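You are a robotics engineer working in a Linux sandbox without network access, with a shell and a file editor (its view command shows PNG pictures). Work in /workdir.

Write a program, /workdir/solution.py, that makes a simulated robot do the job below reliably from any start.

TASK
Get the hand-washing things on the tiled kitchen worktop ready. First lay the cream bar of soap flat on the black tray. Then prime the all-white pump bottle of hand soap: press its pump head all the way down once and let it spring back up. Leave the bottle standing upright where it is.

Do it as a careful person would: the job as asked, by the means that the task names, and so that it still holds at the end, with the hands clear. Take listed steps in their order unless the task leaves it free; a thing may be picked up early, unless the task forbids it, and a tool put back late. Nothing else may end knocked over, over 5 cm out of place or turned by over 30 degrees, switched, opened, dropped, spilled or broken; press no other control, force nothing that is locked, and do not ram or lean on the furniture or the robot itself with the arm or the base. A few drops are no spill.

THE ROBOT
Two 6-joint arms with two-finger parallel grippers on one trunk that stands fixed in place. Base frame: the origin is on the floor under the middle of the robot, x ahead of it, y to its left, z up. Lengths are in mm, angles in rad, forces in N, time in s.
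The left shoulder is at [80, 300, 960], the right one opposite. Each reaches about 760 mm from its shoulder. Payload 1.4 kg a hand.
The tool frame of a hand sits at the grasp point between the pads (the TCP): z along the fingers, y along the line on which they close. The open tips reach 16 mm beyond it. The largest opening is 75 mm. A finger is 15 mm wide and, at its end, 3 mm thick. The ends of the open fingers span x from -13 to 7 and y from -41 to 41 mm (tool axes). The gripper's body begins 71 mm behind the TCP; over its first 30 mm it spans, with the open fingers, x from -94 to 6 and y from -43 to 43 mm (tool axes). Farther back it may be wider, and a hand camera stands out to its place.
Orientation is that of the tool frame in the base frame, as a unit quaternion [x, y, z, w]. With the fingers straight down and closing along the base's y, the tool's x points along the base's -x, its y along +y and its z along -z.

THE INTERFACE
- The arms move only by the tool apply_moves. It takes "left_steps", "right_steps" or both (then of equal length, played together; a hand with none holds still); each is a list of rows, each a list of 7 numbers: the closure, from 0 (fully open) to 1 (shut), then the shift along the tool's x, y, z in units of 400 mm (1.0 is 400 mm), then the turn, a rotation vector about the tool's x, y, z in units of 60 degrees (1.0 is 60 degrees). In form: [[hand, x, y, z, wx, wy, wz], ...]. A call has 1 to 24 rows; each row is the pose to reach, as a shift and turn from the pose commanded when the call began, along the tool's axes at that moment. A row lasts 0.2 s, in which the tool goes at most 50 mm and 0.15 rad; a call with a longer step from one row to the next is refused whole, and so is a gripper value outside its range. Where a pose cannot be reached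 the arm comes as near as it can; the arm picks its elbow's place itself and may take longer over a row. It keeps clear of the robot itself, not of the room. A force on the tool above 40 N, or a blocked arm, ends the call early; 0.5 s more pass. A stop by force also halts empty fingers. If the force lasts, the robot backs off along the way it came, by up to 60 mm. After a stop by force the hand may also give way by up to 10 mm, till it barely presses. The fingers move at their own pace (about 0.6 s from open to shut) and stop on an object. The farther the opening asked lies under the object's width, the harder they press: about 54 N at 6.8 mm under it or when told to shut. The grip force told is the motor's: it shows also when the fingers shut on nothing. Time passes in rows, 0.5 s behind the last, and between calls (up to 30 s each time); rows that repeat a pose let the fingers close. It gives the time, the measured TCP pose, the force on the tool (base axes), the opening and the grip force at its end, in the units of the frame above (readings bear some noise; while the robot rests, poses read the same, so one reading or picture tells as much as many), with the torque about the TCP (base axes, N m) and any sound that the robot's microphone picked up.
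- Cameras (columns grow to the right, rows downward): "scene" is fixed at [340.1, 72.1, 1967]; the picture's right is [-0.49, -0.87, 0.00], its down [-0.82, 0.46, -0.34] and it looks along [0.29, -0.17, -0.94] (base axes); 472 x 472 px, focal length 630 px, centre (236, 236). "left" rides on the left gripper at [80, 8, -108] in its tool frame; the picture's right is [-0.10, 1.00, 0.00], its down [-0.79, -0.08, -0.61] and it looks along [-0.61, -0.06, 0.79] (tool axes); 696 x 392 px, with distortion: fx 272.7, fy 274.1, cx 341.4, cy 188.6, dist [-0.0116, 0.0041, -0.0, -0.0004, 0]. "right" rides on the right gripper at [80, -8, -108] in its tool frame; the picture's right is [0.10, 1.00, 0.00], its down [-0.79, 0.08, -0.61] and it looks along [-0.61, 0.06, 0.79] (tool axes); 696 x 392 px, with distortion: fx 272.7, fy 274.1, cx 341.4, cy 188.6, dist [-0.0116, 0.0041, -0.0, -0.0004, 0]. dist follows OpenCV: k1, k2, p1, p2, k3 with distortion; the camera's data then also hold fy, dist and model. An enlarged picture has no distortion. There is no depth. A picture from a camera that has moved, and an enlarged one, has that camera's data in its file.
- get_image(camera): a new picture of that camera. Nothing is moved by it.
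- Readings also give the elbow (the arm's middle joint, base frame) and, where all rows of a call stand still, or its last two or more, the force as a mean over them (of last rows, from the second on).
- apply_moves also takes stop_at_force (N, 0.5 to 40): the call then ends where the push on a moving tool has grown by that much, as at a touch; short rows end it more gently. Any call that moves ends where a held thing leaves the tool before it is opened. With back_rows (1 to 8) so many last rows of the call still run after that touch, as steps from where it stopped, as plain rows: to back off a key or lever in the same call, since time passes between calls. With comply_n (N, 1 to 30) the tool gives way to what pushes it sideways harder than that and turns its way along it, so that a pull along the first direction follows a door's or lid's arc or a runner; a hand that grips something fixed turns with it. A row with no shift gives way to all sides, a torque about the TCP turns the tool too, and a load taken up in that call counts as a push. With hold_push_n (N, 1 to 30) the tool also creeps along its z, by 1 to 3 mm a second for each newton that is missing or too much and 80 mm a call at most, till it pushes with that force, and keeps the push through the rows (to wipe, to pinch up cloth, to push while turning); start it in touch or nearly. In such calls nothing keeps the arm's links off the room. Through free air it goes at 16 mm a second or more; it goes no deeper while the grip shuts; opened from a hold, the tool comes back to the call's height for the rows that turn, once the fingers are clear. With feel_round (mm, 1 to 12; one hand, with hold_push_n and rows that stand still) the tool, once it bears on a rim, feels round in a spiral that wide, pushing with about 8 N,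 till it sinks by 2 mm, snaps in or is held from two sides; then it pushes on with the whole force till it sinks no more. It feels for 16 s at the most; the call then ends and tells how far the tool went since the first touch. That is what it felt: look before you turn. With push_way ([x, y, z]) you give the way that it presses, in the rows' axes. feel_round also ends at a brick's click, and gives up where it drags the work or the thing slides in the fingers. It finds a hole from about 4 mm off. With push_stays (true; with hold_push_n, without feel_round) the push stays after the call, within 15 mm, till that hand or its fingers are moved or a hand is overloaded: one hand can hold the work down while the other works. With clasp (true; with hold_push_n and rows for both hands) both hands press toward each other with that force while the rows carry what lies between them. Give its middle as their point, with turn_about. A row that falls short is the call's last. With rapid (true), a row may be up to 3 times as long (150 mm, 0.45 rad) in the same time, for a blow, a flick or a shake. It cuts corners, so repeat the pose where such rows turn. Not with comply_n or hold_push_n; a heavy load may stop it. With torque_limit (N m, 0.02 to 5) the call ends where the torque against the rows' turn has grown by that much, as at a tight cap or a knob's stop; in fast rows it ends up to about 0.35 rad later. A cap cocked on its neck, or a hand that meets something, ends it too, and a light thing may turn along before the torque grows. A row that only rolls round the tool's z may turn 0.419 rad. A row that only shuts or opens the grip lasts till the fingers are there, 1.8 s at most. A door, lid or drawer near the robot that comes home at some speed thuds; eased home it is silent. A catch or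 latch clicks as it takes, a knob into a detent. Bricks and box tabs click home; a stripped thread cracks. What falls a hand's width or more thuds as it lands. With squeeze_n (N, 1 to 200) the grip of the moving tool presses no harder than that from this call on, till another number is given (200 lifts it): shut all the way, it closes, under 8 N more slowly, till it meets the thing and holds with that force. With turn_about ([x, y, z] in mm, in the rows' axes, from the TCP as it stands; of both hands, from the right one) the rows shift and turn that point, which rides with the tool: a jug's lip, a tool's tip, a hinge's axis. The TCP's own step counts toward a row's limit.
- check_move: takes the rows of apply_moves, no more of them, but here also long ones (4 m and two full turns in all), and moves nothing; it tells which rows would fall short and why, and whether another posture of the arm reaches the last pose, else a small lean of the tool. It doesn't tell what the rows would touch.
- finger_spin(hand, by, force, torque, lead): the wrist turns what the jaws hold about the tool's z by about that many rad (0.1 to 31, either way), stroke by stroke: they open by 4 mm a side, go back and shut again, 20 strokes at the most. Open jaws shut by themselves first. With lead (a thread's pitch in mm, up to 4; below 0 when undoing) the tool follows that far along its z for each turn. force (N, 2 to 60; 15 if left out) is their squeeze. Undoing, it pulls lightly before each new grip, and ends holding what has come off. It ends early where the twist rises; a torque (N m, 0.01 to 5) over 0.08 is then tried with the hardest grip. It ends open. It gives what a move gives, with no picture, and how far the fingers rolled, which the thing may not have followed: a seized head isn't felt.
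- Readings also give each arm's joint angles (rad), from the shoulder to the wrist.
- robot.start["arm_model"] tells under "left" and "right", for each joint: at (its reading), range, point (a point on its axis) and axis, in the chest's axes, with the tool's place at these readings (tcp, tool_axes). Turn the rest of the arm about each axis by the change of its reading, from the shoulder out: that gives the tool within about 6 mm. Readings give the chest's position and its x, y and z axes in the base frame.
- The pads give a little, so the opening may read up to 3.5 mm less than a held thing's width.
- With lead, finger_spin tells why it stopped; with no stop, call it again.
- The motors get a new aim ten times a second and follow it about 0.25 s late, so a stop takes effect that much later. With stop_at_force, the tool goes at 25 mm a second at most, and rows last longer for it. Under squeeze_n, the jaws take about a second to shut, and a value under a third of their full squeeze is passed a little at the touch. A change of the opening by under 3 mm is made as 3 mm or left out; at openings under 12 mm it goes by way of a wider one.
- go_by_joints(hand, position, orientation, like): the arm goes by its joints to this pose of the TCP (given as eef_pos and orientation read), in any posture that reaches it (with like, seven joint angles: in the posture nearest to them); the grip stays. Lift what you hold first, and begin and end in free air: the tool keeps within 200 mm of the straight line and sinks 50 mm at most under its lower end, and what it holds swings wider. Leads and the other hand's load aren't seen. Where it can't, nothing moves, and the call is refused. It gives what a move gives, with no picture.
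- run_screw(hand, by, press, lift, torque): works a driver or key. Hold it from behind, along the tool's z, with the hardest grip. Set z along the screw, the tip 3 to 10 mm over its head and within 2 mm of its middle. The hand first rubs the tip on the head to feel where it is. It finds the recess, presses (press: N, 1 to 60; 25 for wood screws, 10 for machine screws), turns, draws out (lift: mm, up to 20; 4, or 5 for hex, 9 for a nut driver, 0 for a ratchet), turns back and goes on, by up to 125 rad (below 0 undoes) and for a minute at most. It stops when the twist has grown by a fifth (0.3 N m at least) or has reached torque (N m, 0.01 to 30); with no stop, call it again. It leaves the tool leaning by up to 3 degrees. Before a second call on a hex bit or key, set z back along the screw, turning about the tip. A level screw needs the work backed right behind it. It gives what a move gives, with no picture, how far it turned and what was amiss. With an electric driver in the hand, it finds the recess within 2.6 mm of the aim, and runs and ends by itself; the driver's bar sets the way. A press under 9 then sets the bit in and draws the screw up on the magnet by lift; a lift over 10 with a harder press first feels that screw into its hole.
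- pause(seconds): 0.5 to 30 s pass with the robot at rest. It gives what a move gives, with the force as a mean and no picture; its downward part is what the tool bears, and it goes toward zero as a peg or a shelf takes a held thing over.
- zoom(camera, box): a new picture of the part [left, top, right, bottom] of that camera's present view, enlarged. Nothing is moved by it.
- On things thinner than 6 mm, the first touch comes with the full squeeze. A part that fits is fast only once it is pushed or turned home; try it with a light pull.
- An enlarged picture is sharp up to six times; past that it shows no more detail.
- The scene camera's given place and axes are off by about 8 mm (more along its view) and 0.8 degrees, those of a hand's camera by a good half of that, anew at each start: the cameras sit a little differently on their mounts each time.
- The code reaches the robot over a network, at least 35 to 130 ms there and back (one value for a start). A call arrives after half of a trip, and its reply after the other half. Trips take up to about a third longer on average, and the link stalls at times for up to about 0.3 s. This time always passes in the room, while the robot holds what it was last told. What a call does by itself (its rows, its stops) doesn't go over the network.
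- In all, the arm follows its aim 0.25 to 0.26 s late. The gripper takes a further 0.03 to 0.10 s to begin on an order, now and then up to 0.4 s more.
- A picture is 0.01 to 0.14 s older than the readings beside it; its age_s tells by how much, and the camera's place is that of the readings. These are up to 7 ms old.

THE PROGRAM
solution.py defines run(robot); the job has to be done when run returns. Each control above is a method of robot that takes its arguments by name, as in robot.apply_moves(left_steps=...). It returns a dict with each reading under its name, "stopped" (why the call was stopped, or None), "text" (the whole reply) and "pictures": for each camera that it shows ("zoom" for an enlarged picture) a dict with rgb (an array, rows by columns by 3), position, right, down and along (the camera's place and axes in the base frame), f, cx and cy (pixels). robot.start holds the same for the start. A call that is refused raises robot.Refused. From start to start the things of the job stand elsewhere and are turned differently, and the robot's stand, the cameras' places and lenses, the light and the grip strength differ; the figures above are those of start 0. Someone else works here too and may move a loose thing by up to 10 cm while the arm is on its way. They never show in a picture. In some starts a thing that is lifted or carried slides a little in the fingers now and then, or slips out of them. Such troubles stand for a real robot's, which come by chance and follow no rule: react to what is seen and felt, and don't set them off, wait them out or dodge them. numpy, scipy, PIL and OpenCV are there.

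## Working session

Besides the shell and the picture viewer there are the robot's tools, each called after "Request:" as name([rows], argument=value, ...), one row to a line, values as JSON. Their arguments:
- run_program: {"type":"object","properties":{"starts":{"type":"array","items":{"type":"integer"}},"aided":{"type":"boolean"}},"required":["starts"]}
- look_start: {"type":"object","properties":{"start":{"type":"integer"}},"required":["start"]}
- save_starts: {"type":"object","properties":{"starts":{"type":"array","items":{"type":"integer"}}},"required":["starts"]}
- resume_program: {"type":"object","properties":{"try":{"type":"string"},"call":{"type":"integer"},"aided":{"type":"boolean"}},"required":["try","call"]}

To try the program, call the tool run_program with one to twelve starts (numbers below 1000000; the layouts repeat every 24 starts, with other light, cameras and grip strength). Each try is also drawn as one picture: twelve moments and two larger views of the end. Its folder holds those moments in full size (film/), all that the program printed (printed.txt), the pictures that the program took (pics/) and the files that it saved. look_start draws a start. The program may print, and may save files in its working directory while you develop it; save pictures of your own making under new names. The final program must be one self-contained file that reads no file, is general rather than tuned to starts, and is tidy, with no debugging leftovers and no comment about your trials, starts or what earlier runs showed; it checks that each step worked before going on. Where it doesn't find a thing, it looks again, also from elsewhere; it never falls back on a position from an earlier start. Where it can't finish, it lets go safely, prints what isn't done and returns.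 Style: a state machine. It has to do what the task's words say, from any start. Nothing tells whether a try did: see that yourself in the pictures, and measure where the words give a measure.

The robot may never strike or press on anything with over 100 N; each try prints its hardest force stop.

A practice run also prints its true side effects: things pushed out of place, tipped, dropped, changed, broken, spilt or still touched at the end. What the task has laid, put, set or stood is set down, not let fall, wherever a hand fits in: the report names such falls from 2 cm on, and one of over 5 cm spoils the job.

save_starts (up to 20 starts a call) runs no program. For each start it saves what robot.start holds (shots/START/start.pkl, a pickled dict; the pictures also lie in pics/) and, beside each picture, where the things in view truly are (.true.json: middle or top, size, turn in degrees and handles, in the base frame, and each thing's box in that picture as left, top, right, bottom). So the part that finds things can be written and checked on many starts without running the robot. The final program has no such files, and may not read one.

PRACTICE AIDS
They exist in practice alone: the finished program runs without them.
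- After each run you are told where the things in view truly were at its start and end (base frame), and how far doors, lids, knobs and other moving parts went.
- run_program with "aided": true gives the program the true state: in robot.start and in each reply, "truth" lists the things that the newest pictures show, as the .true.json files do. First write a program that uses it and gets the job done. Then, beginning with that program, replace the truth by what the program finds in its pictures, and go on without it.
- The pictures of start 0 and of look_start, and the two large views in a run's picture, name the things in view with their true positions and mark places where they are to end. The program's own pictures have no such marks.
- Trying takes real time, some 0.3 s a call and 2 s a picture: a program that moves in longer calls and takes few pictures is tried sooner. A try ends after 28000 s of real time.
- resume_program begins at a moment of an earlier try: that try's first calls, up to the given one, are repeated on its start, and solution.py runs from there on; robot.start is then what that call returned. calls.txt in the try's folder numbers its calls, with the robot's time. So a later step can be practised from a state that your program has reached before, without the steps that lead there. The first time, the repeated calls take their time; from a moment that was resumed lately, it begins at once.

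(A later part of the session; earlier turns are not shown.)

```bash
cd /workdir && sed -n 1,70p solution.py
```

```text
"""Lay the bar of soap flat on the tray, then prime the pump bottle with one full stroke.

Places are kept in the frame of the overhead camera. Each arm is tied to that frame by
finding the worktop's tile pattern in its own camera. Lengths are in mm, angles in rad.
"""
import copy
import itertools
from dataclasses import dataclass

import cv2
import numpy as np
from scipy.optimize import least_squares, minimize
from scipy.spatial.transform import Rotation

DEG = np.pi / 180
UP = np.array([0.0, 0.0, 1.0])

# The worktop and the things on it.
TOP = 880.0
FRONT = 520.0
BACK = 1000.0
SOAP_HALF = np.array([37.5, 24.0])
SOAP_HEIGHT = 24.0
SOAP_CORNER = 10.0
SOAP_WEIGHT = 0.8
TRAY_HALF = np.array([150.0, 100.0])
TRAY_CORNER = 18.0
TRAY_FLOOR = TOP + 5
TRAY_RIM = TOP + 18
TRAY_WALL = 6.0
BOTTLE_HALF = np.array([25.0, 25.0])
BOTTLE_HEIGHT = 120.0
PUMP_HEIGHT = 172.0
PUMP_RADIUS = 11.5
SPOUT = 45.0
PUMP_STROKE = 13.0
HEAD = TRAY_FLOOR + PUMP_HEIGHT
MOVED = 10.0  # a thing seen farther than this from its place has been moved
TOUCH_FORCE = 2.5
PRESS_FORCE = 25.0
PRESS_OPENING = 8.0

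# The arm: links from the shoulder to the wrist, and places in the tool frame.
LINKS = np.array([[0.0, 0.0, 264.0], [-60.0, 0.0, 245.0], [0.0, 0.0, 74.0]])
SHOULDER = np.array([20.0, 0.0, 0.0])
WRIST_TO_TCP = np.array([44.0, 0.0, 166.0])
STIFFNESS = np.array([80e3, 80e3, 80e3, 10e3, 10e3, 10e3])  # N mm / rad
PLAY = np.radians([0.22, 0.87, 0.5, 0.37, 0.2, 0.22])  # how far friction keeps a joint behind its aim
LEAST_BEND = 0.34  # a straighter arm truly reaches no farther, and strays from its readings
SAG = 0.1  # the empty hand hangs as if it bore so many newtons
TIP = np.array([3.0, 0.0, 16.0])
UNDERSIDE = 7.0  # the x of the fingers' flat side
TAPER = 0.17  # the slope of a finger's outer side near its tip
OPENING = 75.0


class Trouble(Exception):
    """A step did not work out."""


class NotInSight(Trouble):
    """A thing was not found."""


class OutOfReach(Trouble):
    """No arm can get at a thing."""


# ---------------------------------------------------------------- geometry
```

```bash
cd /workdir && sed -n 146,224p solution.py; sed -n 715,953p solution.py
```

```text
        arcs.append(arc + np.r_[(half - corner) * sign, z])
    return np.concatenate(arcs)


class Kinematics:
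    """Closed-form model of one arm; all joint angles are zero when it points straight up."""
    JOINTS = [0, 1, 3, 4, 5, 6]
    ZERO = np.array([0, 0, 0, 0, np.pi / 2, 0])
    STRAIGHT = np.arctan2(-LINKS[1, 0], LINKS[1, 2])

    def __init__(self, start, hand):
        model = start['arm_model'][hand]
        mirror = np.sign(model['axis'][0][2])
        self.sign = np.array([mirror, 1, 1, 1, mirror, mirror])
        self.base = np.r_[model['point'][0][:2], model['point'][1][2]] + start['chest position']
        ends = [self.angles(end) for end in np.transpose(model['range'])]
        self.low, self.high = np.min(ends, 0), np.max(ends, 0)
        self.low[2] = self.STRAIGHT + LEAST_BEND

    def angles(self, readings):
        return (np.asarray(readings)[self.JOINTS] - self.ZERO) * self.sign

    def chain(self, q):
        """Tool place and axes, and a point on each joint's axis with its direction."""
        yaw = turn(2, q[..., 0])
        points = [np.broadcast_to(self.base, q.shape[:-1] + (3,)), self.base + yaw @ SHOULDER]
        for link, pitch in zip(LINKS, np.moveaxis(np.cumsum(q[..., 1:4], -1), -1, 0)):
            frame = yaw @ turn(1, pitch)
            points.append(points[-1] + frame @ link)
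        R = frame @ turn(0, q[..., 4]) @ turn(2, q[..., 5])
        axes = [yaw[..., 2]] + 3 * [yaw[..., 1]] + [frame[..., 0], R[..., 2]]
        return points[-1] + R @ WRIST_TO_TCP, R, np.stack(points + points[-1:], -2), np.stack(axes, -2)

    def forward(self, q):
        return self.chain(q)[:2]

    def jacobian(self, q, point=np.zeros(3)):
        p, R, points, axes = self.chain(q)
        lever = (p + apply(R, point))[..., None, :] - points
        return transposed(np.concatenate([np.cross(axes, lever), axes], -1))

    def inverse(self, p, R):
        """Joint angles for a tool pose, with the elbow up; straight where it is too far."""
        wrist = p - R @ WRIST_TO_TCP - self.base
        yaw = np.arctan2(wrist[..., 1], wrist[..., 0])
        M = turn(2, -yaw) @ R
        pitch = np.arctan2(M[..., 0, 2], M[..., 2, 2]) % (2 * np.pi)
        swing = -np.arcsin(np.clip(M[..., 1, 2], -1, 1))
        roll = np.arctan2(M[..., 1, 0], M[..., 1, 1])
        out = np.hypot(wrist[..., 0], wrist[..., 1]) - SHOULDER[0] - LINKS[2, 2] * np.sin(pitch)
        rise = wrist[..., 2] - LINKS[2, 2] * np.cos(pitch)
        upper, fore = np.linalg.norm(LINKS[:2], axis=1)
        bend = np.arccos(np.clip((out ** 2 + rise ** 2 - upper ** 2 - fore ** 2) / (2 * upper * fore), -1, 1))
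        shoulder = np.arctan2(out, rise) - np.arctan2(fore * np.sin(bend), upper + fore * np.cos(bend))
        elbow = bend + self.STRAIGHT
        return np.stack([yaw, shoulder, elbow, pitch - shoulder - elbow, swing, roll], -1)

    def bent(self, q):
        """The posture with the elbow kept from straight and the hand's height and attitude as they are."""
        return q + np.multiply.outer(np.maximum(self.low[2] - q[..., 2], 0), [0, -0.49, 1, -0.51, 0, 0])

    def give(self, q, force, point=TIP):
        """How far the soft joints' aims have to lead for this point of the hand to push upward with this force."""
        return self.jacobian(q, point)[..., 2, :] * np.asarray(force)[..., None] / STIFFNESS

    def slack(self, q):
        """How far the joints are from their limits."""
        return np.minimum(q - self.low, self.high - q).min(-1)

    def bearing(self, p):
        return np.arctan2(p[..., 1] - self.base[1], p[..., 0] - self.base[0])

    def distance(self, p):
        return np.linalg.norm(p[..., :2] - self.base[:2], axis=-1)


# ---------------------------------------------------------------- pictures

NO_BALLS = np.zeros((0, 4))
LEEWAY = 12.0


def hand_balls(opening):
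    fingers = [(FINGER_BALLS + [0, opening / 2, 0, 0]) * [1, side, 1, 1] for side in (1, -1)]
    return np.vstack(fingers + [BODY_BALLS])


def line(poses, steps):
    """Poses along straight legs through the given ones, without the first."""
    poses = np.asarray(poses, float)
    shares = np.linspace(0, 1, steps + 1)[1:, None]
    return np.concatenate([a + (b - a) * shares for a, b in zip(poses[:-1], poses[1:])])


def tool_frame(pose):
    """Place and axes of the tool for a pose: the fingertip's x, y, z, then heading, tilt and roll."""
    R = attitude(pose[..., 3], pose[..., 4], pose[..., 5])
    return pose[..., :3] - R @ TIP, R


def poses_at(points, heading, tilt, roll=0.0):
    return np.stack(np.broadcast_arrays(*np.moveaxis(points, -1, 0), heading, tilt, roll), -1)


def raised(pose, height):
    return pose + np.multiply.outer(height, [0, 0, 1, 0, 0, 0])


class Calibration:
    """How an arm truly stands: offsets of its six joints and its base, which vary with posture."""
    STEADY = np.r_[np.radians([1.2, 1.0, 1.2, 3.5, 2.5, 2.5]), 16, 16, 4] ** 2
    VARYING = np.r_[np.full(3, 0.4 * DEG), np.full(3, 0.8 * DEG), 1.5, 1.5, 1] ** 2
    NOISE = np.r_[0.8, 0.8, 0.8, np.full(3, 0.4 * DEG)] ** 2
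    REACH = 0.7

    def __init__(self, kinematics):
        self.kinematics = kinematics
        self.postures, self.frames, self.weights = np.zeros((0, 6)), [], np.zeros((0, 9))

    def covariance(self, q):
        likeness = np.exp(-((q[..., None, :] - self.postures) ** 2).sum(-1) / (2 * self.REACH ** 2))
        return self.STEADY + likeness[..., None] * self.VARYING

    def offsets(self, q):
        return (self.covariance(q) * self.weights).sum(-2)

    def frame(self, q):
        """The true place and axes of the tool at these joint readings."""
        offsets = self.offsets(q)
        p, R = self.kinematics.forward(q + offsets[..., :6])
        return p + offsets[..., 6:], R

    def readings(self, p, R):
        """The joint readings at which the tool is truly at this place."""
        q = self.kinematics.inverse(p, R)
        for _ in range(3):
            offsets = self.offsets(q)
            q = self.kinematics.inverse(p - offsets[..., 6:], R) - offsets[..., :6]
        return q

    def learn(self, q, p, R):
        """Take in that the tool was seen at this place with these joint readings."""
        self.postures, self.weights = np.vstack([self.postures, q]), np.vstack([self.weights, np.zeros(9)])
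        self.frames.append((p, R))
        n = len(self.frames)
        seen_p, seen_R = map(np.array, zip(*self.frames))
        for _ in range(3):
            offsets = self.offsets(self.postures)
            p, R = self.frame(self.postures)
            H = np.dstack([self.kinematics.jacobian(self.postures + offsets[:, :6]), np.tile(np.eye(6, 3), (n, 1, 1))])
            misses = np.c_[seen_p - p, rotvec(seen_R @ transposed(R))] + apply(H, offsets)
            gram = np.einsum('iak,ijk,jbk->iajb', H, self.covariance(self.postures), H).reshape(6 * n, 6 * n)
            shares = np.linalg.solve(gram + np.diag(np.tile(self.NOISE, n)), misses.ravel())
            self.weights = apply(transposed(H), shares.reshape(n, 6))


class Arm:
    """One arm with its gripper and camera. Its poses are true ones, in the overhead camera's frame."""

    def __init__(self, robot, hand):
        self.robot, self.hand = robot, hand
        self.kinematics = Kinematics(robot.start, hand)
        self.calibration = Calibration(self.kinematics)
        self.closure = 0.0
        self.note(robot.start)
        self.aim = self.q
        p, R = self.kinematics.forward(self.q)
        view = View(robot.start['pictures'][hand])
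        self.first_view = view.moved(R.T @ (view.p - p), R.T @ view.R)
        self.camera_place = self.first_view.p
        outward = np.sign(self.kinematics.base[1]) * 10 * DEG
        self.home = np.r_[self.kinematics.base[:2] + 320 * level(outward)[:2], 985, outward, 35 * DEG, 0]

    def note(self, reply):
        self.q = self.kinematics.angles(reply[self.hand + '_joint angles'])
        self.opening = reply[self.hand + '_opening']

    def pose(self):
        p, R = self.calibration.frame(self.q)
        return np.r_[p + R @ TIP, np.arctan2(R[1, 2], R[0, 2]), np.arccos(-R[2, 2]), np.arctan2(R[2, 1], -R[2, 0])]

    def base_offset(self):
        return self.calibration.offsets(self.q)[6:]

    def joints(self, pose):
        """The true joint angles for these poses."""
        p, R = tool_frame(pose)
        return self.kinematics.inverse(p - self.base_offset(), R)

    def readings(self, pose):
        return self.kinematics.bent(self.calibration.readings(*tool_frame(pose)))

    def holds_soap(self):
        return self.closure == 1 and 2 * SOAP_HALF[1] - 8 < self.opening < 2 * SOAP_HALF[1] + 12

    def balls(self):
        """The arm and what it holds as generous balls (x, y, z, radius)."""
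        p, R, joints, _ = self.kinematics.chain(self.q + self.calibration.offsets(self.q)[:6])
        links, hand = line(joints[1:5], 6), hand_balls(self.opening)
        if self.holds_soap():
            hand = np.r_[hand, [[*TIP, 40]]]
        return np.c_[np.r_[links, p + hand[:, :3] @ R.T] + self.base_offset(),
                     np.r_[np.full(len(links), 50), hand[:, 3] + 10]]

    def send(self, aims, **options):
        """Play one row for each set of joint aims. Gives why the robot stopped, or None."""
        for first in range(0, len(aims), 24):
            p0, R0 = self.kinematics.forward(self.aim)
            part = self.kinematics.bent(aims[first:first + 24])
            p, R = self.kinematics.forward(part)
            rows = np.c_[np.full(len(p), self.closure), (p - p0) @ R0 / 400, rotvec(R0.T @ R) / (60 * DEG)]
            reply = self.robot.apply_moves(**{self.hand + '_steps': rows.tolist()}, **options)
            self.note(reply)
            self.aim = self.q if reply['stopped'] else part[-1]
            if reply['stopped']:
                return reply['stopped']
        return None

    def follow(self, aims, stride):
        """Go through these joint aims: at most stride mm a row, slowly near full reach, gently at both ends."""
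        aims = self.kinematics.bent(np.vstack([self.aim, aims]))
        p, R = self.kinematics.forward(aims)
        lengths = np.max([np.linalg.norm(np.diff(p, axis=0), axis=1),
                          330 * np.linalg.norm(rotvec(transposed(R[:-1]) @ R[1:]), axis=1),
                          160 * np.abs(np.diff(aims, axis=0)).max(1),
                          10 * stride * np.abs(np.diff(1 / (aims[:, 2] - Kinematics.STRAIGHT)))], 0)
        way = np.r_[0, np.cumsum(lengths + 1e-6)]
        strides = np.r_[0.5, np.ones(int(way[-1] / stride)), 0.5]
        marks = np.r_[np.cumsum(strides) / strides.sum(), 1] * way[-1]
        stopped = self.send(np.transpose([np.interp(marks, way, joint) for joint in aims.T]))
        if stopped:
            raise Trouble(f'the {self.hand} arm {stopped}')

    def sag(self, q):
        """How far the aims have to lead to bear the hand and what it holds."""
        return self.kinematics.give(q, SAG + SOAP_WEIGHT * self.holds_soap())

    def move(self, *poses, stride=30):
        """Move along straight legs through these poses; the aims lead by the joints' friction and sag."""
        goals = self.readings(line([self.pose(), *poses], max(32 // len(poses), 2)))
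        lead, aims = self.aim - self.q - self.sag(self.q), []
        for goal, step in zip(goals, np.diff([self.q, *goals], axis=0)):
            lead = np.clip(lead + 3 * step, -PLAY, PLAY)
            aims.append(goal + lead)
        self.follow(aims + self.sag(goals), stride)

    def settle(self, pose, tolerance=2.0):
        """Shift the aim until the fingertip has come to rest at this pose."""
        goal = self.readings(pose)
        for _ in range(5):
            if np.linalg.norm(self.kinematics.jacobian(goal, TIP)[:3] @ (goal - self.q)) < tolerance:
                break
            self.follow([self.aim + goal - self.q], 10)

    def bear_down(self, pose, force, stride, pull=0.0):
        """Aim so far past this pose that the fingers press down with this force, and pull with that level one."""
        resting = self.readings(pose)
        self.follow([resting + (pull - force * UP) @ self.kinematics.jacobian(resting, TIP)[:3] / STIFFNESS], stride)

    def rise(self, pose):
        """Lift the hand to this pose, wherever a stop may have left its aim, and take the aim up from there."""
        self.move(pose, stride=8)
        for _ in range(6):
            if self.pose()[2] > pose[2] - 5:
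                resting = self.q + self.sag(self.q)
                self.aim = np.clip(self.aim, resting - PLAY, resting + PLAY)
                return
            self.follow([self.aim + self.readings(pose) - self.q], 8)
        raise Trouble(f'the {self.hand} hand does not rise')

    def go_home(self):
        """Go the last stretch to the home pose by the joints, which also fixes the aim anew."""
        p, R = tool_frame(self.home)
        self.note(self.robot.go_by_joints(hand=self.hand, position=p.tolist(),
                                          orientation=Rotation.from_matrix(R).as_quat().tolist()))
        self.aim = self.kinematics.inverse(p, R)

    def grip(self, closure):
        self.closure = closure
        self.send(np.tile(self.aim, (5, 1)))

    def let_go(self):
        """Open the fingers a little if they grip anything."""
        if self.closure == 1 and self.opening > 2:
            self.grip(max(1 - (self.opening + LEEWAY) / OPENING, 0))

    def picture(self, box=None):
        """What the hand's camera sees, or a part of it enlarged, placed where the arm is thought to be."""
        if box is None:
            view = View(self.robot.get_image(camera=self.hand)['pictures'][self.hand])
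        else:
            view = View(self.robot.zoom(camera=self.hand, box=box)['pictures']['zoom'])
        p, R = self.calibration.frame(self.q)
        return view.moved(p + R @ self.camera_place, R @ self.first_view.R)

    def find_fingers(self):
        """Correct the camera's place on the hand by where it sees the open fingers."""
        view = self.picture().moved(self.first_view.p, self.first_view.R)
        offset, merit = finger_offset([self.first_view, view])
        if merit > 0.3:
            self.camera_place = self.first_view.p - offset

    def past_fingers(self, box=None):
        """The picture without what the fingers hide."""
        p, R = self.calibration.frame(self.q)
        fingers = hand_balls(self.opening)[:2 * len(FINGER_BALLS)]
        return self.picture(box).behind(np.c_[p + fingers[:, :3] @ R.T, fingers[:, 3] + 3])

    def look(self, tiles):
        """Learn from the tiles in the hand's picture where the hand truly is; gives whether they told it."""
        view = tiles.locate(self.past_fingers())
        if view is not None:
            R = view.R @ self.first_view.R.T
            self.calibration.learn(self.q, view.p - R @ self.camera_place, R)
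        return view is not None


# ---------------------------------------------------------------- keeping clear
```

```bash
cd /workdir && sed -n 1296,1332p solution.py; sed -n 1425,1804p solution.py
```

```text
    best, cost = cheapest(costs.ravel(), further, 300)
    return (None, None, cost) if best is None else (*ends(best), cost)


def steady_force(arm, q, contact):
    """The force that the soft wrist can keep up on the pump; one that stays farther from its aim counts as blocked."""
    per_newton = np.abs(arm.kinematics.give(q, 1.0, contact)[..., 3])
    return np.minimum(PRESS_FORCE, np.interp(per_newton, [0.016, 0.025], [0.38, 0.42]) / per_newton)


def plan_press(arm, layout, head):
    """The pose with the fingers lying flat across the pump head, and its cost.

    The nearer the wrist is to the pump, the harder the hand can press; so the fingers reach
    well past the head, and come from the side if the arm is long enough for that.
    """
    swing, tilt, beyond = combinations(np.arange(-55, 56, 5), np.arange(88, 97, 2), np.arange(0, 39, 2))
    contact = np.c_[np.full(len(tilt), UNDERSIDE), 0 * tilt, TIP[2] - beyond]
    heading = arm.kinematics.bearing(head) + swing * DEG
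    poses = poses_at(head + apply(attitude(heading, tilt * DEG), TIP - contact), heading, tilt * DEG)
    poses = raised(poses, PUMP_RADIUS * np.abs(tilt - 90) * DEG)
    weak = (PRESS_FORCE - steady_force(arm, arm.joints(poses), contact)) ** 2 / 7
    costs = weak + (swing / 50) ** 2 + ((tilt - 88) / 6) ** 2 + ((beyond - 30) / 16) ** 2
    costs += strain(arm, raised(poses, 8))
    balls = hand_balls(PRESS_OPENING)

    def further(k):
        stops = raised(poses[k], -PUMP_STROKE), raised(drawn_back(poses[k], 110), 15)
        gaps = [layout.clearance(arm, stop, balls, ['pump']) for stop in stops]
        return crowding(np.min(gaps, 0), 15) + strain(arm, stops[1])

    best, cost = cheapest(costs, further)
    return (None if best is None else poses[best]), cost


# ---------------------------------------------------------------- looking from above

        return None


class Pump:
    """The middle of the pump head's top, as the pictures from a hand tell it ever better."""

    def __init__(self, bottle):
        self.head, self.doubt = np.r_[bottle[:2], HEAD], np.diag([5.0, 5.0, 12.0]) ** 2
        self.yaw, self.contact = bottle[2], None

    def direction(self, view):
        seen, merit = fit_pump(view, self.head, self.yaw)
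        if merit < 0.33:
            raise Trouble('the pump head is not where it was')
        return (seen - view.p) / np.linalg.norm(seen - view.p)

    def sight(self, view):
        """Draw the estimate toward the line of sight; a wide miss puts the earlier sightings in doubt."""
        ray = self.direction(view)
        across = np.eye(3) - np.outer(ray, ray)
        miss = across @ (view.p - self.head)
        doubt = self.doubt + (2 + max(np.linalg.norm(miss) - 4, 0) ** 2) * np.eye(3)
        self.doubt = np.linalg.inv(np.linalg.inv(doubt) + across)
        self.head = self.head + self.doubt @ miss

    def under_fingers(self, arm):
        """Where the head lies under the fingers that rest on it, in the tool frame."""
        p, R = arm.calibration.frame(arm.q)
        ray = self.direction(arm.picture()) @ R
        self.contact = arm.camera_place + ray * (UNDERSIDE - arm.camera_place[0]) / min(ray[0], -0.1)
        self.head = p + R @ self.contact + UP
        return self.contact


# ---------------------------------------------------------------- the job

MOST_STEPS = 160
MOST_TROUBLES = 20


def shift(place, former, radius=100):
    """How far a thing has moved, counting its turn at this radius."""
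    return np.linalg.norm(place[:2] - former[:2]) + radius * abs(half_turns(place[2] - former[2]))


class Job:
    """The state machine: each state is a method that gives the next state."""

    def __init__(self, robot):
        self.robot = robot
        self.arms = [Arm(robot, 'left'), Arm(robot, 'right')]
        self.overhead = Overhead(robot)
        self.tiles = self.layout = self.handiness = None
        self.arm = self.hold = self.pump = self.goal = self.trouble = None
        self.side_views = []
        self.soap_laid = self.pressed = self.primed = False

    def run(self):
        state, steps, troubles = self.prepare, 0, 0
        while state is not None:
            steps += 1
            if steps > MOST_STEPS or troubles > MOST_TROUBLES:
                state = self.give_up
            try:
                state = state()
            except (Trouble, self.robot.Refused, ValueError, cv2.error) as trouble:
                print(f'{state.__name__}: {trouble}')
                self.trouble, troubles = trouble, troubles + (4 if isinstance(trouble, OutOfReach) else 1)
                state = None if state == self.give_up else self.recover
        if not self.soap_laid:
            print('Not done: the soap is not known to lie flat on the tray.')
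        if not self.primed:
            print('Not done: the pump is not known to be primed.')

    # States

    def prepare(self):
        """Take both hands out of the overhead camera's view, and size up their own cameras."""
        rows = [[0, 0, 0, -rise / 400, 0, 0, 0] for rise in (20, 40, 60, 80)]
        self.robot.apply_moves(left_steps=rows, right_steps=rows)
        for arm in self.arms:
            arm.go_home()
            arm.find_fingers()
        return self.survey

    def survey(self):
        """Find the tray, the bottle and the soap, and see what is left to do."""
        overhead, former, others, self.side_views = self.overhead, self.layout, self.side_views, []
        if former is None:
            overhead.find_distance(others)
        layout, found = Layout(*overhead.find_things(others)), None
        if former and shift(layout.tray, former.tray) < MOVED:
            view = overhead.around(np.r_[former.soap[:2], TOP], 130)
            found = overhead.find_soap(layout, self.tiles, [view], [former.soap])
        if found is None:
            views = overhead.sweep()
            self.tiles = Tiles(views)
            found = (overhead.find_soap(layout, self.tiles, views)
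                     or overhead.find_soap(layout, self.tiles, overhead.sweep(50))
                     or overhead.find_soap(layout, self.tiles, others))
        if found is None:
            self.soap_laid = False
            raise NotInSight('the soap is not in sight')
        layout.soap, layout.soap_base = found
        self.layout = layout
        self.soap_laid = layout.off_tray(soap_outline(layout.soap)).max() < -TRAY_WALL + 2
        if not all(arm.calibration.frames for arm in self.arms):
            return self.calibrate
        if not self.soap_laid:
            return self.choose
        return None if self.pressed else self.aim

    def search(self):
        """Look over the worktop with the hands' cameras, from before its edge."""
        self.tiles = Tiles(self.overhead.sweep())
        for arm in self.arms:
            self.arm = arm
            for pose in plan_lookouts(arm):
                arm.move(pose)
                view = self.tiles.locate(arm.past_fingers())
                if view is not None:
                    self.side_views += [arm.past_fingers(box).moved(view.p, view.R) for box in LOOKOUT_BOXES]
            self.retire()
        return self.survey

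    def calibrate(self):
        """Before the arms come near anything, find where their hands truly are."""
        for arm in self.arms:
            if arm.calibration.frames:
                continue
            self.arm, poses = arm, plan_survey(arm, self.layout, self.tiles)
            while len(poses) and len(arm.calibration.frames) < 2:
                self.travel(find_route(arm, self.layout, poses[0]))
                located = arm.look(self.tiles)
                poses = poses[np.abs(poses[:, 3] - poses[0, 3]) > (22 if located else 8) * DEG]
            self.retire()
        if not any(arm.calibration.frames for arm in self.arms):
            raise Trouble("the hands' cameras do not know the tiles again")
        self.arms = [arm for arm in self.arms if arm.calibration.frames]
        return self.survey

    def choose(self):
        """Take the soap to the tray if an arm can; else hand it on, or first drag it within reach."""
        layout = self.layout
        self.handiness = Handiness(self.arms, layout, self.tiles)
        grasps = [(cost, pose, arm, hold) for arm in self.arms for hold in HOLDS
                  for pose, cost in [plan_grasp(arm, layout, hold)] if pose is not None]
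        plans = [(cost + self.plan_delivery(arm, hold)[2], pose, arm, hold) for cost, pose, arm, hold in grasps]
        cost, *plan = min(plans, key=lambda plan: plan[0], default=[np.inf])
        if np.isfinite(cost):
            self.goal, self.arm, self.hold = plan
            return self.pick
        plans = [(*plan_drag(arm, layout, self.handiness), arm) for arm in self.arms]
        first, last, cost, arm = min(plans, key=lambda plan: plan[2])
        if not np.isfinite(cost):
            raise OutOfReach('the soap is out of reach')
        self.goal, self.arm = (first, last), arm
        return self.drag

    def drag(self):
        """Hook a finger over the soap's far edge, and draw the soap along the tiles."""
        arm, (first, last) = self.arm, self.goal
        arm.grip(1)
        self.approach(raised(first, 25))
        self.sight_soap()
        arm.move(raised(first, 10), stride=8)
        arm.settle(raised(first, 10))
        arm.bear_down(first, DRAG_FORCE, stride=6)
        length = np.linalg.norm(last - first)
        for pose in line([first, last], int(length / 25) + 1):
            arm.bear_down(pose, DRAG_FORCE, stride=6, pull=DRAG_FRICTION * (last - first)[:3] / length)
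            if arm.pose()[2] < pose[2] - 10:
                raise Trouble('the finger has slipped off the soap')
        arm.move(raised(arm.pose(), 25), stride=8)
        self.retire()
        return self.survey

    def pick(self):
        """Take the soap across its width."""
        arm = self.arm
        arm.grip(0)
        self.approach(drawn_back(self.goal, 50))
        self.sight_soap()
        arm.move(drawn_back(self.goal, 12), self.goal, stride=10)
        arm.settle(self.goal)
        arm.grip(1)
        self.check_hold()
        return self.carry

    def carry(self):
        """Lift the soap just clear of the tray's rim, and bring it over the place for it."""
        arm = self.arm
        lifted = self.lift()
        self.watch()
        self.goal, place, cost = self.plan_delivery(arm, self.hold)
        if not np.isfinite(cost):
            raise Trouble('there is no place for the soap within reach')
        above = np.r_[self.goal[:2], lifted[2], self.goal[3:]]
        self.travel(find_route(arm, self.layout, above, self.hold), stride=15)
        self.layout.soap = place
        arm.look(self.tiles)
        return self.put

    def put(self):
        """Lower the soap until it rests, and let go."""
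        arm, near = self.arm, raised(self.goal, 16)
        self.check_hold()
        arm.move(near, stride=8)
        arm.settle(near)
        self.watch()
        self.check_hold()
        arm.move(raised(self.goal, -13), stride=5)
        arm.let_go()
        arm.move(drawn_back(arm.pose(), 50), stride=10)
        self.retire()
        return self.survey

    def aim(self):
        """Bring the fingers over the pump head, guided by the hand's camera."""
        self.pump = Pump(self.layout.bottle)
        pose, _, arm = min(((*plan_press(arm, self.layout, self.pump.head), arm) for arm in self.arms),
                           key=lambda plan: plan[1])
        if pose is None:
            raise OutOfReach('the pump is out of reach')
        self.arm, self.goal = arm, pose - np.r_[self.pump.head, 0, 0, 0]
        arm.grip(1 - PRESS_OPENING / OPENING)
        self.approach(self.over_pump(110, 22))
        for back, height in (65, 22), (0, 18):
            arm.move(self.over_pump(back, height), stride=12)
            arm.settle(self.over_pump(back, height), 3)
            self.pump.sight(arm.picture())
        return self.touch

    def touch(self):
        """Rest the fingers lightly on the pump head, and see that they cover it."""
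        arm = self.arm
        for _ in range(3):
            arm.move(self.over_pump(0, 6), stride=5)
            arm.bear_down(self.over_pump(0, 0), TOUCH_FORCE, stride=8)
            if arm.pose()[2] < self.over_pump(0, -14)[2]:
                raise Trouble('the fingers have missed the pump head')
            wanted = TIP - self.goal[:3] @ tool_frame(self.goal)[1]
            contact = self.pump.under_fingers(arm)
            if abs(contact[1]) < 3 and wanted[2] - 14 < contact[2] < min(wanted[2] + 8, TIP[2]):
                return self.press
            arm.move(self.over_pump(0, 10), stride=8)
            arm.settle(self.over_pump(0, 10))
        raise Trouble('the fingers do not come to lie on the pump head')

    def press(self):
        """Press the pump home and let it rise again, in one stroke that is never repeated.

        Where the wrist cannot keep up the full force, it gives that for a moment at the bottom.
        """
        arm, touch, contact = self.arm, self.arm.pose(), self.pump.contact
        steady = steady_force(arm, arm.q, contact)
        profile = {0: TOUCH_FORCE, 9: steady, 11: steady, 12: min(PRESS_FORCE, 1.5 * steady), 13: steady,
                   24: TOUCH_FORCE}
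        forces = np.interp(range(1, 25), list(profile), list(profile.values()))
        sunk = arm.readings(raised(touch, -np.minimum(forces - TOUCH_FORCE, PUMP_STROKE - 1)))
        stopped = arm.send(sunk + arm.kinematics.give(sunk, -forces, contact), rapid=True)
        self.pressed = True
        if stopped:
            arm.note(self.robot.pause(seconds=1))
        drift = self.pump.under_fingers(arm) - contact
        if abs(arm.pose()[2] - touch[2]) > PUMP_STROKE / 2 or abs(drift[1]) > PUMP_RADIUS:
            raise Trouble('the pump head has not brought the fingers back up')
        self.primed = True
        arm.rise(raised(touch, 22))
        arm.move(raised(drawn_back(touch, 110), 40), stride=15)
        self.retire()
        return self.survey

    def recover(self):
        """Step back and go on carrying if the soap is still held; else take the hand away and look anew."""
        arm = self.arm
        if arm is not None and arm.holds_soap():
            lifted = self.lift()
            back = np.clip(lifted[0] - FRONT - 30, 0, 60)
            arm.move(withdrawn(arm, lifted, arm.kinematics.distance(lifted) - back), stride=12)
            return self.carry
        self.clear_away()
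        return self.search if isinstance(self.trouble, NotInSight) and arm is None else self.survey

    def give_up(self):
        """Set down what is held, and take the hand away."""
        arm = self.arm
        if arm is not None and arm.holds_soap():
            pose = arm.pose()
            arm.move(raised(pose, TOP + self.hold.height - 5 - pose[2]), stride=5)
        self.clear_away()

    # Steps that several states share

    def plan_delivery(self, arm, hold):
        """Where this arm puts the soap: on the tray, or else on the tiles for the other arm."""
        if arm in self.handiness.placers:
            pose, place, cost = plan_put_on_tray(arm, self.layout, hold)
            if pose is not None:
                return pose, place, cost
        pose, place, cost = plan_put_on_tiles(arm, self.layout, hold, self.handiness)
        return pose, place, cost + 100

    def watch(self):
        """Look past the arm whether someone has moved the tray or the bottle."""
        layout, balls = self.layout, self.arm.balls()
        if self.overhead.confirms(layout, balls):
            return
        tray, bottle = self.overhead.find_things(balls=balls)
        if max(shift(tray, layout.tray), shift(bottle, layout.bottle, 0)) > MOVED:
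            layout.tray, layout.bottle = tray, bottle
            raise Trouble('the tray or the bottle has been moved')

    def travel(self, route, stride=30):
        """Go along the route, and watch before each stretch that leads toward the bottle."""
        arm = self.arm
        poses = line([arm.pose(), *route], 16)
        way = np.cumsum(np.linalg.norm(np.diff([arm.pose(), *poses], axis=0)[:, :3], axis=1))
        gaps = self.layout.clearance(arm, poses, hand_balls(arm.opening), LOW_THINGS)
        risky = (gaps < 100) & (np.diff(gaps, prepend=gaps[0]) < 0)
        first, watched = 0, -np.inf
        for k in np.flatnonzero(risky):
            if way[k] > watched + 80:
                if k > first:
                    arm.move(*poses[first:k], stride=stride)
                self.watch()
                first, watched = k, way[k]
        arm.move(*poses[first:], stride=stride)

    def approach(self, pose):
        self.travel(find_route(self.arm, self.layout, pose))
        self.arm.settle(pose, 3)
        self.watch()

    def lift(self):
        """Raise the held soap just above the tray's rim; gives that pose."""
        arm = self.arm
        lifted = raised(arm.pose(), TRAY_RIM + self.hold.height + 15 - arm.pose()[2])
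        arm.rise(lifted)
        arm.settle(lifted, 4)
        self.check_hold()
        return lifted

    def retire(self):
        arm = self.arm
        over_worktop = self.layout is not None and arm.pose()[0] > FRONT - 40
        arm.move(*(find_route(arm, self.layout, arm.home) if over_worktop else [arm.home]))
        arm.go_home()
        self.arm = None

    def clear_away(self):
        """Free the hand from whatever it grips or lies on, and retire it."""
        arm = self.arm
        if arm is not None:
            arm.note(self.robot.pause(seconds=1))
            arm.let_go()
            arm.rise(raised(arm.pose(), 25))
            self.retire()

    def sight_soap(self):
        """Fix the hand's place by the tiles, and look past the arm whether the soap is still there."""
        layout = self.layout
        self.arm.look(self.tiles)
        view = self.overhead.around(np.r_[layout.soap[:2], TOP + 12], 80).behind(self.arm.balls())
        share = share_in_sight(view, SOAP_SHAPE, layout.soap, layout.soap_base)
        place, merit = fit_soap(view, layout.soap, layout.soap_base, shift=3)
        if share > 0.35 and (merit < 0.1 or merit > 0.4 and shift(place, layout.soap, 30) > MOVED):
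            raise Trouble('the soap has been moved')

    def over_pump(self, back, height):
        """The pose for pressing, drawn back along the fingers and raised."""
        return raised(drawn_back(self.goal + np.r_[self.pump.head, 0, 0, 0], back), height)

    def check_hold(self):
        if not self.arm.holds_soap():
            raise Trouble(f'the {self.arm.hand} hand does not hold the soap')


def run(robot):
    Job(robot).run()
```

```bash
cd /workdir && tail -25 runs/068_start4822/calls.txt | cut -c1-400; echo; cat tools/exp_press.py; cat tools/sol_dev.py; cat build.sh; cat final.py
```

```text
143 185.3 s apply_moves
144 185.4 s zoom
145 187.2 s apply_moves
146 187.4 s zoom
147 189.6 s apply_moves
148 189.7 s get_image
149 194.2 s apply_moves
150 194.3 s get_image
151 196.4 s apply_moves
152 198.8 s apply_moves
153 199.0 s get_image
154 204.6 s apply_moves
155 204.7 s get_image
156 207.6 s apply_moves
157 212.4 s apply_moves
158 216.2 s apply_moves
159 217.0 s go_by_joints
160 217.1 s get_image
161 217.7 s zoom
162 217.9 s zoom
163 218.2 s zoom
164 218.5 s zoom
165 218.8 s zoom
166 219.1 s zoom
167 219.4 s zoom

import sys
sys.path.insert(0,'/workdir')
import dev,pickle,main
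from main import *
def exp(robot):
    J=Job(robot); J.prepare(); J.survey(); J.calibrate(); J.aim(); J.touch(); J.press()
def run(robot):
    dev.run(robot,exp)
import sys
sys.path.insert(0,'/workdir')
import dev
def run(robot):
    dev.run(robot)
cd /workdir && cat parts/p*.py > main.py
"""main.py without the development notes -> solution.py"""
import re,ast
s=open('/workdir/main.py').read()
s=s.replace("def note(*a):\n    pass\n\n\n","")
s=re.sub(r'(?m)^ +note\(.*\n','',s)
assert not re.search(r'(?<![.\w])note\((?!self)',s)
tree=ast.parse(s)
names={n.id for n in ast.walk(tree) if isinstance(n,ast.Name) and isinstance(n.ctx,ast.Load)}|{n.attr for n in ast.walk(tree) if isinstance(n,ast.Attribute)}
for n in ast.walk(tree):
    if isinstance(n,(ast.FunctionDef,ast.ClassDef)) and n.name not in names and not n.name.startswith('__'): print('unused',n.name)
    if isinstance(n,ast.FunctionDef):
        load={m.id for m in ast.walk(n) if isinstance(m,ast.Name) and isinstance(m.ctx,ast.Load)}
        for m in ast.walk(n):
            if isinstance(m,ast.Name) and isinstance(m.ctx,ast.Store) and m.id not in load and m.id!='_': print('unused local',n.name,m.id)
for n in tree.body:
    if isinstance(n,ast.Assign) and isinstance(n.targets[0],ast.Name) and n.targets[0].id not in names: print('unused',n.targets[0].id)
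print('long lines',[i+1 for i,l in enumerate(s.split('\n')) if len(l)>120],'total',s.count('\n'))
open('/workdir/solution.py','w').write(s)
```

```bash
cd /workdir && ls; echo; for f in tools/blk.py tools/blk2.py tools/blk3.py tools/after.py; do echo "## $f"; cat $f; done; echo '## dev.py'; cat dev.py; echo; ls runs | sed 's/_start.*//' | uniq -c | tr '\n' ' '
```

```text
__pycache__
build.sh
dev.py
drag.py
exp_drag.py
exp_force.py
exp_hold.py
exp_look.py
exp_peak.py
exp_peak2.py
exp_stair.py
final.py
kin.py
main.py
parts
parts_push
pics
reg.py
runs
shots
solution.py
solution_v1.py
start0
tools
view
xp.py

## tools/blk.py
import sys,glob,pickle
sys.path.insert(0,'/workdir')
from main import *
np.set_printoptions(precision=2,suppress=True,linewidth=200)
for d in sorted(sum([glob.glob(f'/workdir/runs/{n}_*') for n in sys.argv[1:]],[])):
    L=pickle.load(open(d+'/log.pkl','rb')); start=L[0][1]
    for e in L:
        if e[0]!='send': continue
        _,h,q0,a0,aims,q1,r=e; K=Kinematics(start,h)
        if len(aims)<17 or np.abs(aims-q0).max()<0.3 or np.abs(q1-q0).max()>0.15: continue
        p0,R0=K.forward(q0); p0=p0-[0,0,13]; p,R=K.forward(K.bent(aims))
        dp=np.linalg.norm(p-p0,axis=1); dr=np.linalg.norm(rotvec(R0.T@R),axis=1); dq=np.abs(aims-q0)
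        k=dr.argmax()
        print(d[14:].ljust(14),(r or ' '*11+'ok     ')[11:18],'k',k+1,'dp %3.0f %3.0f'%(dp[k-1],dp[k]),'dr',dr[[k-1,k]],'dq',dq[k-1],dq[k])
## tools/blk2.py
import sys,glob,pickle
sys.path.insert(0,'/workdir')
from main import *
np.set_printoptions(precision=3,suppress=True,linewidth=200)
for d in sorted(sum([glob.glob(f'/workdir/runs/{n}*') for n in sys.argv[1:]],[])):
    L=pickle.load(open(d+'/log.pkl','rb')); start=L[0][1]; st=None; seen=0
    for i,e in enumerate(L):
        if e[0]=='state': st=e[1]; seen=0
        if e[0]!='send' or st!='drag': continue
        _,h,q0,a0,aims,q1,r=e; K=Kinematics(start,h)
        p1,R1=K.forward(q1 if not r else q0); p,R=K.forward(aims[-1]); 
        if np.linalg.norm(p-p1)<25 and not r: continue
        seen+=1
        if seen>1: continue
        rep=L[i-1][3]
        pp,RR=K.forward(np.vstack([a0,aims]))
        print(d[14:].ljust(14),(r or ' '*11+'ok     ')[11:18],len(aims),'dp %.0f'%np.linalg.norm(p-p1),'dr %.2f'%np.linalg.norm(rotvec(R1.T@R)),'err',aims[-1]-(q1 if not r else q0),'q',np.degrees(q0).round(0),'F',rep.get(h+'_mean force'),'steps',np.linalg.norm(np.diff(pp,axis=0),axis=1).round(0)[:3])
## tools/blk3.py
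import sys,glob,pickle
sys.path.insert(0,'/workdir')
from main import *
np.set_printoptions(precision=3,suppress=True,linewidth=220)
for d in sorted(sum([glob.glob(f'/workdir/runs/{n}*') for n in sys.argv[1:]],[])):
    L=pickle.load(open(d+'/log.pkl','rb')); start=L[0][1]; st=None; seen=0
    for i,e in enumerate(L):
        if e[0]=='state': st=e[1]; seen=0
        if e[0]!='send' or st!='drag': continue
        _,h,q0,a0,aims,q1,r=e; K=Kinematics(start,h)
        p1,R1=K.forward(q1 if not r else q0); p,R=K.forward(aims[-1]); 
        if np.linalg.norm(p-p1)<25 and not r: continue
        seen+=1
        if seen not in (2,3): continue
        rep=L[i-1][3]
        pp,RR=K.forward(np.vstack([a0,aims]))
        print(d[18:].ljust(9),seen,(r or ' '*11+'ok     ')[11:18],len(aims),'dp %.0f'%np.linalg.norm(p-p1),'dr %.2f'%np.linalg.norm(rotvec(R1.T@R)),'err',aims[-1]-(q1 if not r else q0),'daim %.1f'%np.linalg.norm(pp[-1]-pp[0]),'moved',(K.forward(q1)[0]-K.forward(q0)[0]).round(1))
## tools/after.py
from lg import *
run=sys.argv[1]; a,b=int(sys.argv[2]),int(sys.argv[3]); hand=sys.argv[4] if len(sys.argv)>4 else 'right'
L=log(run); C=calls(L)
for n in range(a,b):
    _,k,kw,r=C[n]
    if hand+'_eef_pos' in r:
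        rows=kw.get(hand+'_steps')
        print(n,k,len(rows) if rows else '',np.array(rows[-1][1:4])*400 if rows else '',np.array(rows[-1][4:])*60 if rows else '','t',r['clock'],np.array(r[hand+'_eef_pos']),np.degrees(np.array(r[hand+'_joint angles']))[[0,1,3,4,5,6]],np.array(r[hand+'_force']),(r['stopped'] or '')[:40], tru(r,'hand soap bottle'))
    else: print(n,k,tru(r,'hand soap bottle'))
## dev.py
"""Development wrapper: runs main.py, logs every call and state to files."""
import sys,pickle,time,traceback
import numpy as np
import main
np.set_printoptions(precision=1,suppress=True,linewidth=220)
LOG=[]; P6=np.array([1,1,1,1/main.DEG,1/main.DEG,1/main.DEG]); D=np.array([1,1,1/main.DEG])
def say(*a):
    with open('trace.txt','a') as f: print(*a,file=f)
class Spy:
    def __init__(s,r): s._r=r; s.start=r.start; s.Refused=r.Refused; s.n=0; s.truth={t['name']:t for t in r.start.get('truth') or []}; s.last=r.start
    def __getattr__(s,k):
        f=getattr(s._r,k)
        def g(**kw):
            r=f(**kw); s.n+=1; s.last=r
            for t in r.get('truth') or []: s.truth[t['name']]=t
            LOG.append(('call',k,kw,r))
            if r.get('stopped'): say('   STOP',s.n,r['stopped'][:110])
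            snd=[f'{x}:{r[x]}' for x in r if 'sound' in x or 'hear' in x or 'short' in x]
            if snd: say('   ',s.n,snd)
            return r
        return g
def wrap(cls,name,after):
    f=getattr(cls,name)
    def g(s,*a,**k):
        r=f(s,*a,**k); after(s,r,*a,**k); return r
    g.__name__=name; setattr(cls,name,g)
def tr(spy,n):
    t=spy.truth.get(n); return None if t is None else np.r_[t['centre'],t.get('yaw',0),t.get('tilt',0)]
def install(spy):
    A=main.Arm; J=main.Job
    f0=A.send
    def send(s,aims,**o):
        q0,a0=s.q.copy(),s.aim.copy(); r=f0(s,aims,**o); LOG.append(('send',s.hand,q0,a0,aims,s.q.copy(),r)); return r
    A.send=send
    f1=A.look
    def look(s,tiles):
        p0=s.pose(); t=time.time(); ok=f1(s,tiles); LOG.append(('look',s.hand,s.q.copy(),ok,None,None,spy.n,s.pose()))
        say('   look',spy.n,s.hand,ok,'pose',s.pose()*P6,'moved',(s.pose()-p0)*P6,'%.1fs'%(time.time()-t)); return ok
    A.look=look
    f2=A.picture
    def picture(s,box=None):
        v=f2(s,box); LOG.append(('pic',s.hand,s.q.copy(),v.p,v.R,spy.n,s.pose())); return v
    A.picture=picture
    f3=A.settle
    def settle(s,pose,*a,**k):
        e0=(s.pose()-pose)[:3]; n=spy.n; r=f3(s,pose,*a,**k); say('   settle',spy.n,e0,'->',(s.pose()-pose)*P6,spy.n-n); return r
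    A.settle=settle
    wrap(A,'grip',lambda s,r,c,**k: say('   grip',spy.n,s.hand,round(c,2),s.opening))
    for name in STATES:
        def mk(name):
            f=getattr(J,name)
            def g(s):
                t=time.time(); say('>',name,spy.n,s.arm.hand if s.arm else '',(s.hold if name=='pick' else ''),*([np.reshape(s.goal,(-1,6))*P6] if name in('pick','drag','put') else [s.goal*P6] if name=='press' else []))
                if s.layout: LOG.append(('state',name,spy.n,main.copy.deepcopy(s.layout),s.goal))
                try: r=f(s)
                except (main.Trouble,spy.Refused) as e: say('  TROUBLE',e); raise
                if name=='survey':
                    L=s.layout; say('   soap',L.soap*D,'tray',L.tray*D,'bottle',L.bottle*D,'| true',tr(spy,'bar of soap'),tr(spy,'lacquer tray'),tr(spy,'hand soap bottle'),'%.0fs'%(time.time()-t))
                return r
            g.__name__=name; setattr(J,name,g)
        if hasattr(J,name): mk(name)
STATES=['prepare','survey','choose','push','drag','pick','carry','put','press','touch','aim','calibrate','recover','search','give_up']
def run(robot,fn=None):
    spy=Spy(robot); install(spy); LOG.append(('start',robot.start))
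    main.say=say
    def note(*a):
        say('   ',spy.n,*[(x*P6 if len(x)==6 else x*D if a[0]!='pump' else x) if isinstance(x,np.ndarray) else round(float(x),2) if isinstance(x,(float,np.floating)) else x for x in a])
    main.note=note
    try: (fn or main.run)(spy)
    except Exception: say(traceback.format_exc()); print(traceback.format_exc()[-400:])
    finally: pickle.dump(LOG,open('log.pkl','wb'))

      1 003       1 004       1 005       1 006       3 007       1 008       1 009       1 010       1 011       1 012      12 013      12 014       2 015       1 016       2 017       3 018       2 019       1 020       1 021       4 022       1 023       1 024       1 025       1 026       1 027       1 028       2 029       2 030       8 031       1 032       4 033       3 034       3 035       4 036       8 037       3 038       8 039       1 040       3 041       3 042      11 043       2 044       8 045       8 046       6 055       4 056       2 057      12 058       8 059      10 060       6 061       3 062       7 063       6 064       8 065      12 066       2 067      12 068 
```

```bash
cd /workdir && cat runs/067_start22/solution.py; cat runs/067_start22/printed.txt | cut -c1-260 | tail -50; for t in 23 48 62 89 117; do awk -v t=$t '$2>=t-1.0 && $2<=t+1.0' runs/068_start4818/calls.txt | head -3; echo --; done
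```

```text
import sys
sys.path.insert(0,'/workdir')
import dev,main
from main import *
def exp(robot):
    J=Job(robot); J.prepare(); J.survey(); J.calibrate(); J.survey(); J.aim(); J.touch()
    arm=J.arm; k=arm.kinematics; h=arm.hand
    def stair(tag,step,shape,**o):
        touch,contact=arm.pose(),J.pump.contact; g=abs(k.give(arm.q,1.0,contact)[3]); out=[]; st=None
        for G in np.arange(TOUCH_FORCE*g+step,0.40,step):
            F=G/g; sunk=arm.readings(raised(touch,-min(F-TOUCH_FORCE,PUMP_STROKE-1)))
            aim=sunk+k.give(sunk,-F,contact); q0=arm.q
            st=arm.send(arm.aim+np.outer(shape,aim-arm.aim),**o); r=robot.last
            out.append('%.2f:%.1fmm/%.0fN/e%.3f'%(G,robot.truth['hand soap pump']['now'],r[h+'_force'][2],(aim-(q0 if st else arm.q))[3]))
            if st: break
        dev.say('M',tag,' '.join(out[-7:]),(st or 'ok')[11:60])
        if st: arm.note(robot.pause(seconds=1))
        else: arm.bear_down(touch,TOUCH_FORCE,20)
        arm.rise(raised(touch,20)); arm.settle(J.over_pump(0,18),3); J.touch()
    stair('fine',0.012,[1,1])
    stair('one row',0.02,[1])
    stair('coarse',0.04,[0.5,1,1,1])
    arm.rise(raised(arm.pose(),25))
def run(robot):
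    dev.run(robot,exp)
26 22.6 s apply_moves
27 23.5 s go_by_joints
--
46 48.1 s apply_moves
47 49.0 s go_by_joints
--
57 62.0 s apply_moves
58 62.1 s zoom
59 62.5 s get_image
--
74 89.4 s apply_moves
--
91 116.9 s apply_moves
92 117.0 s zoom
93 117.3 s get_image
--
```

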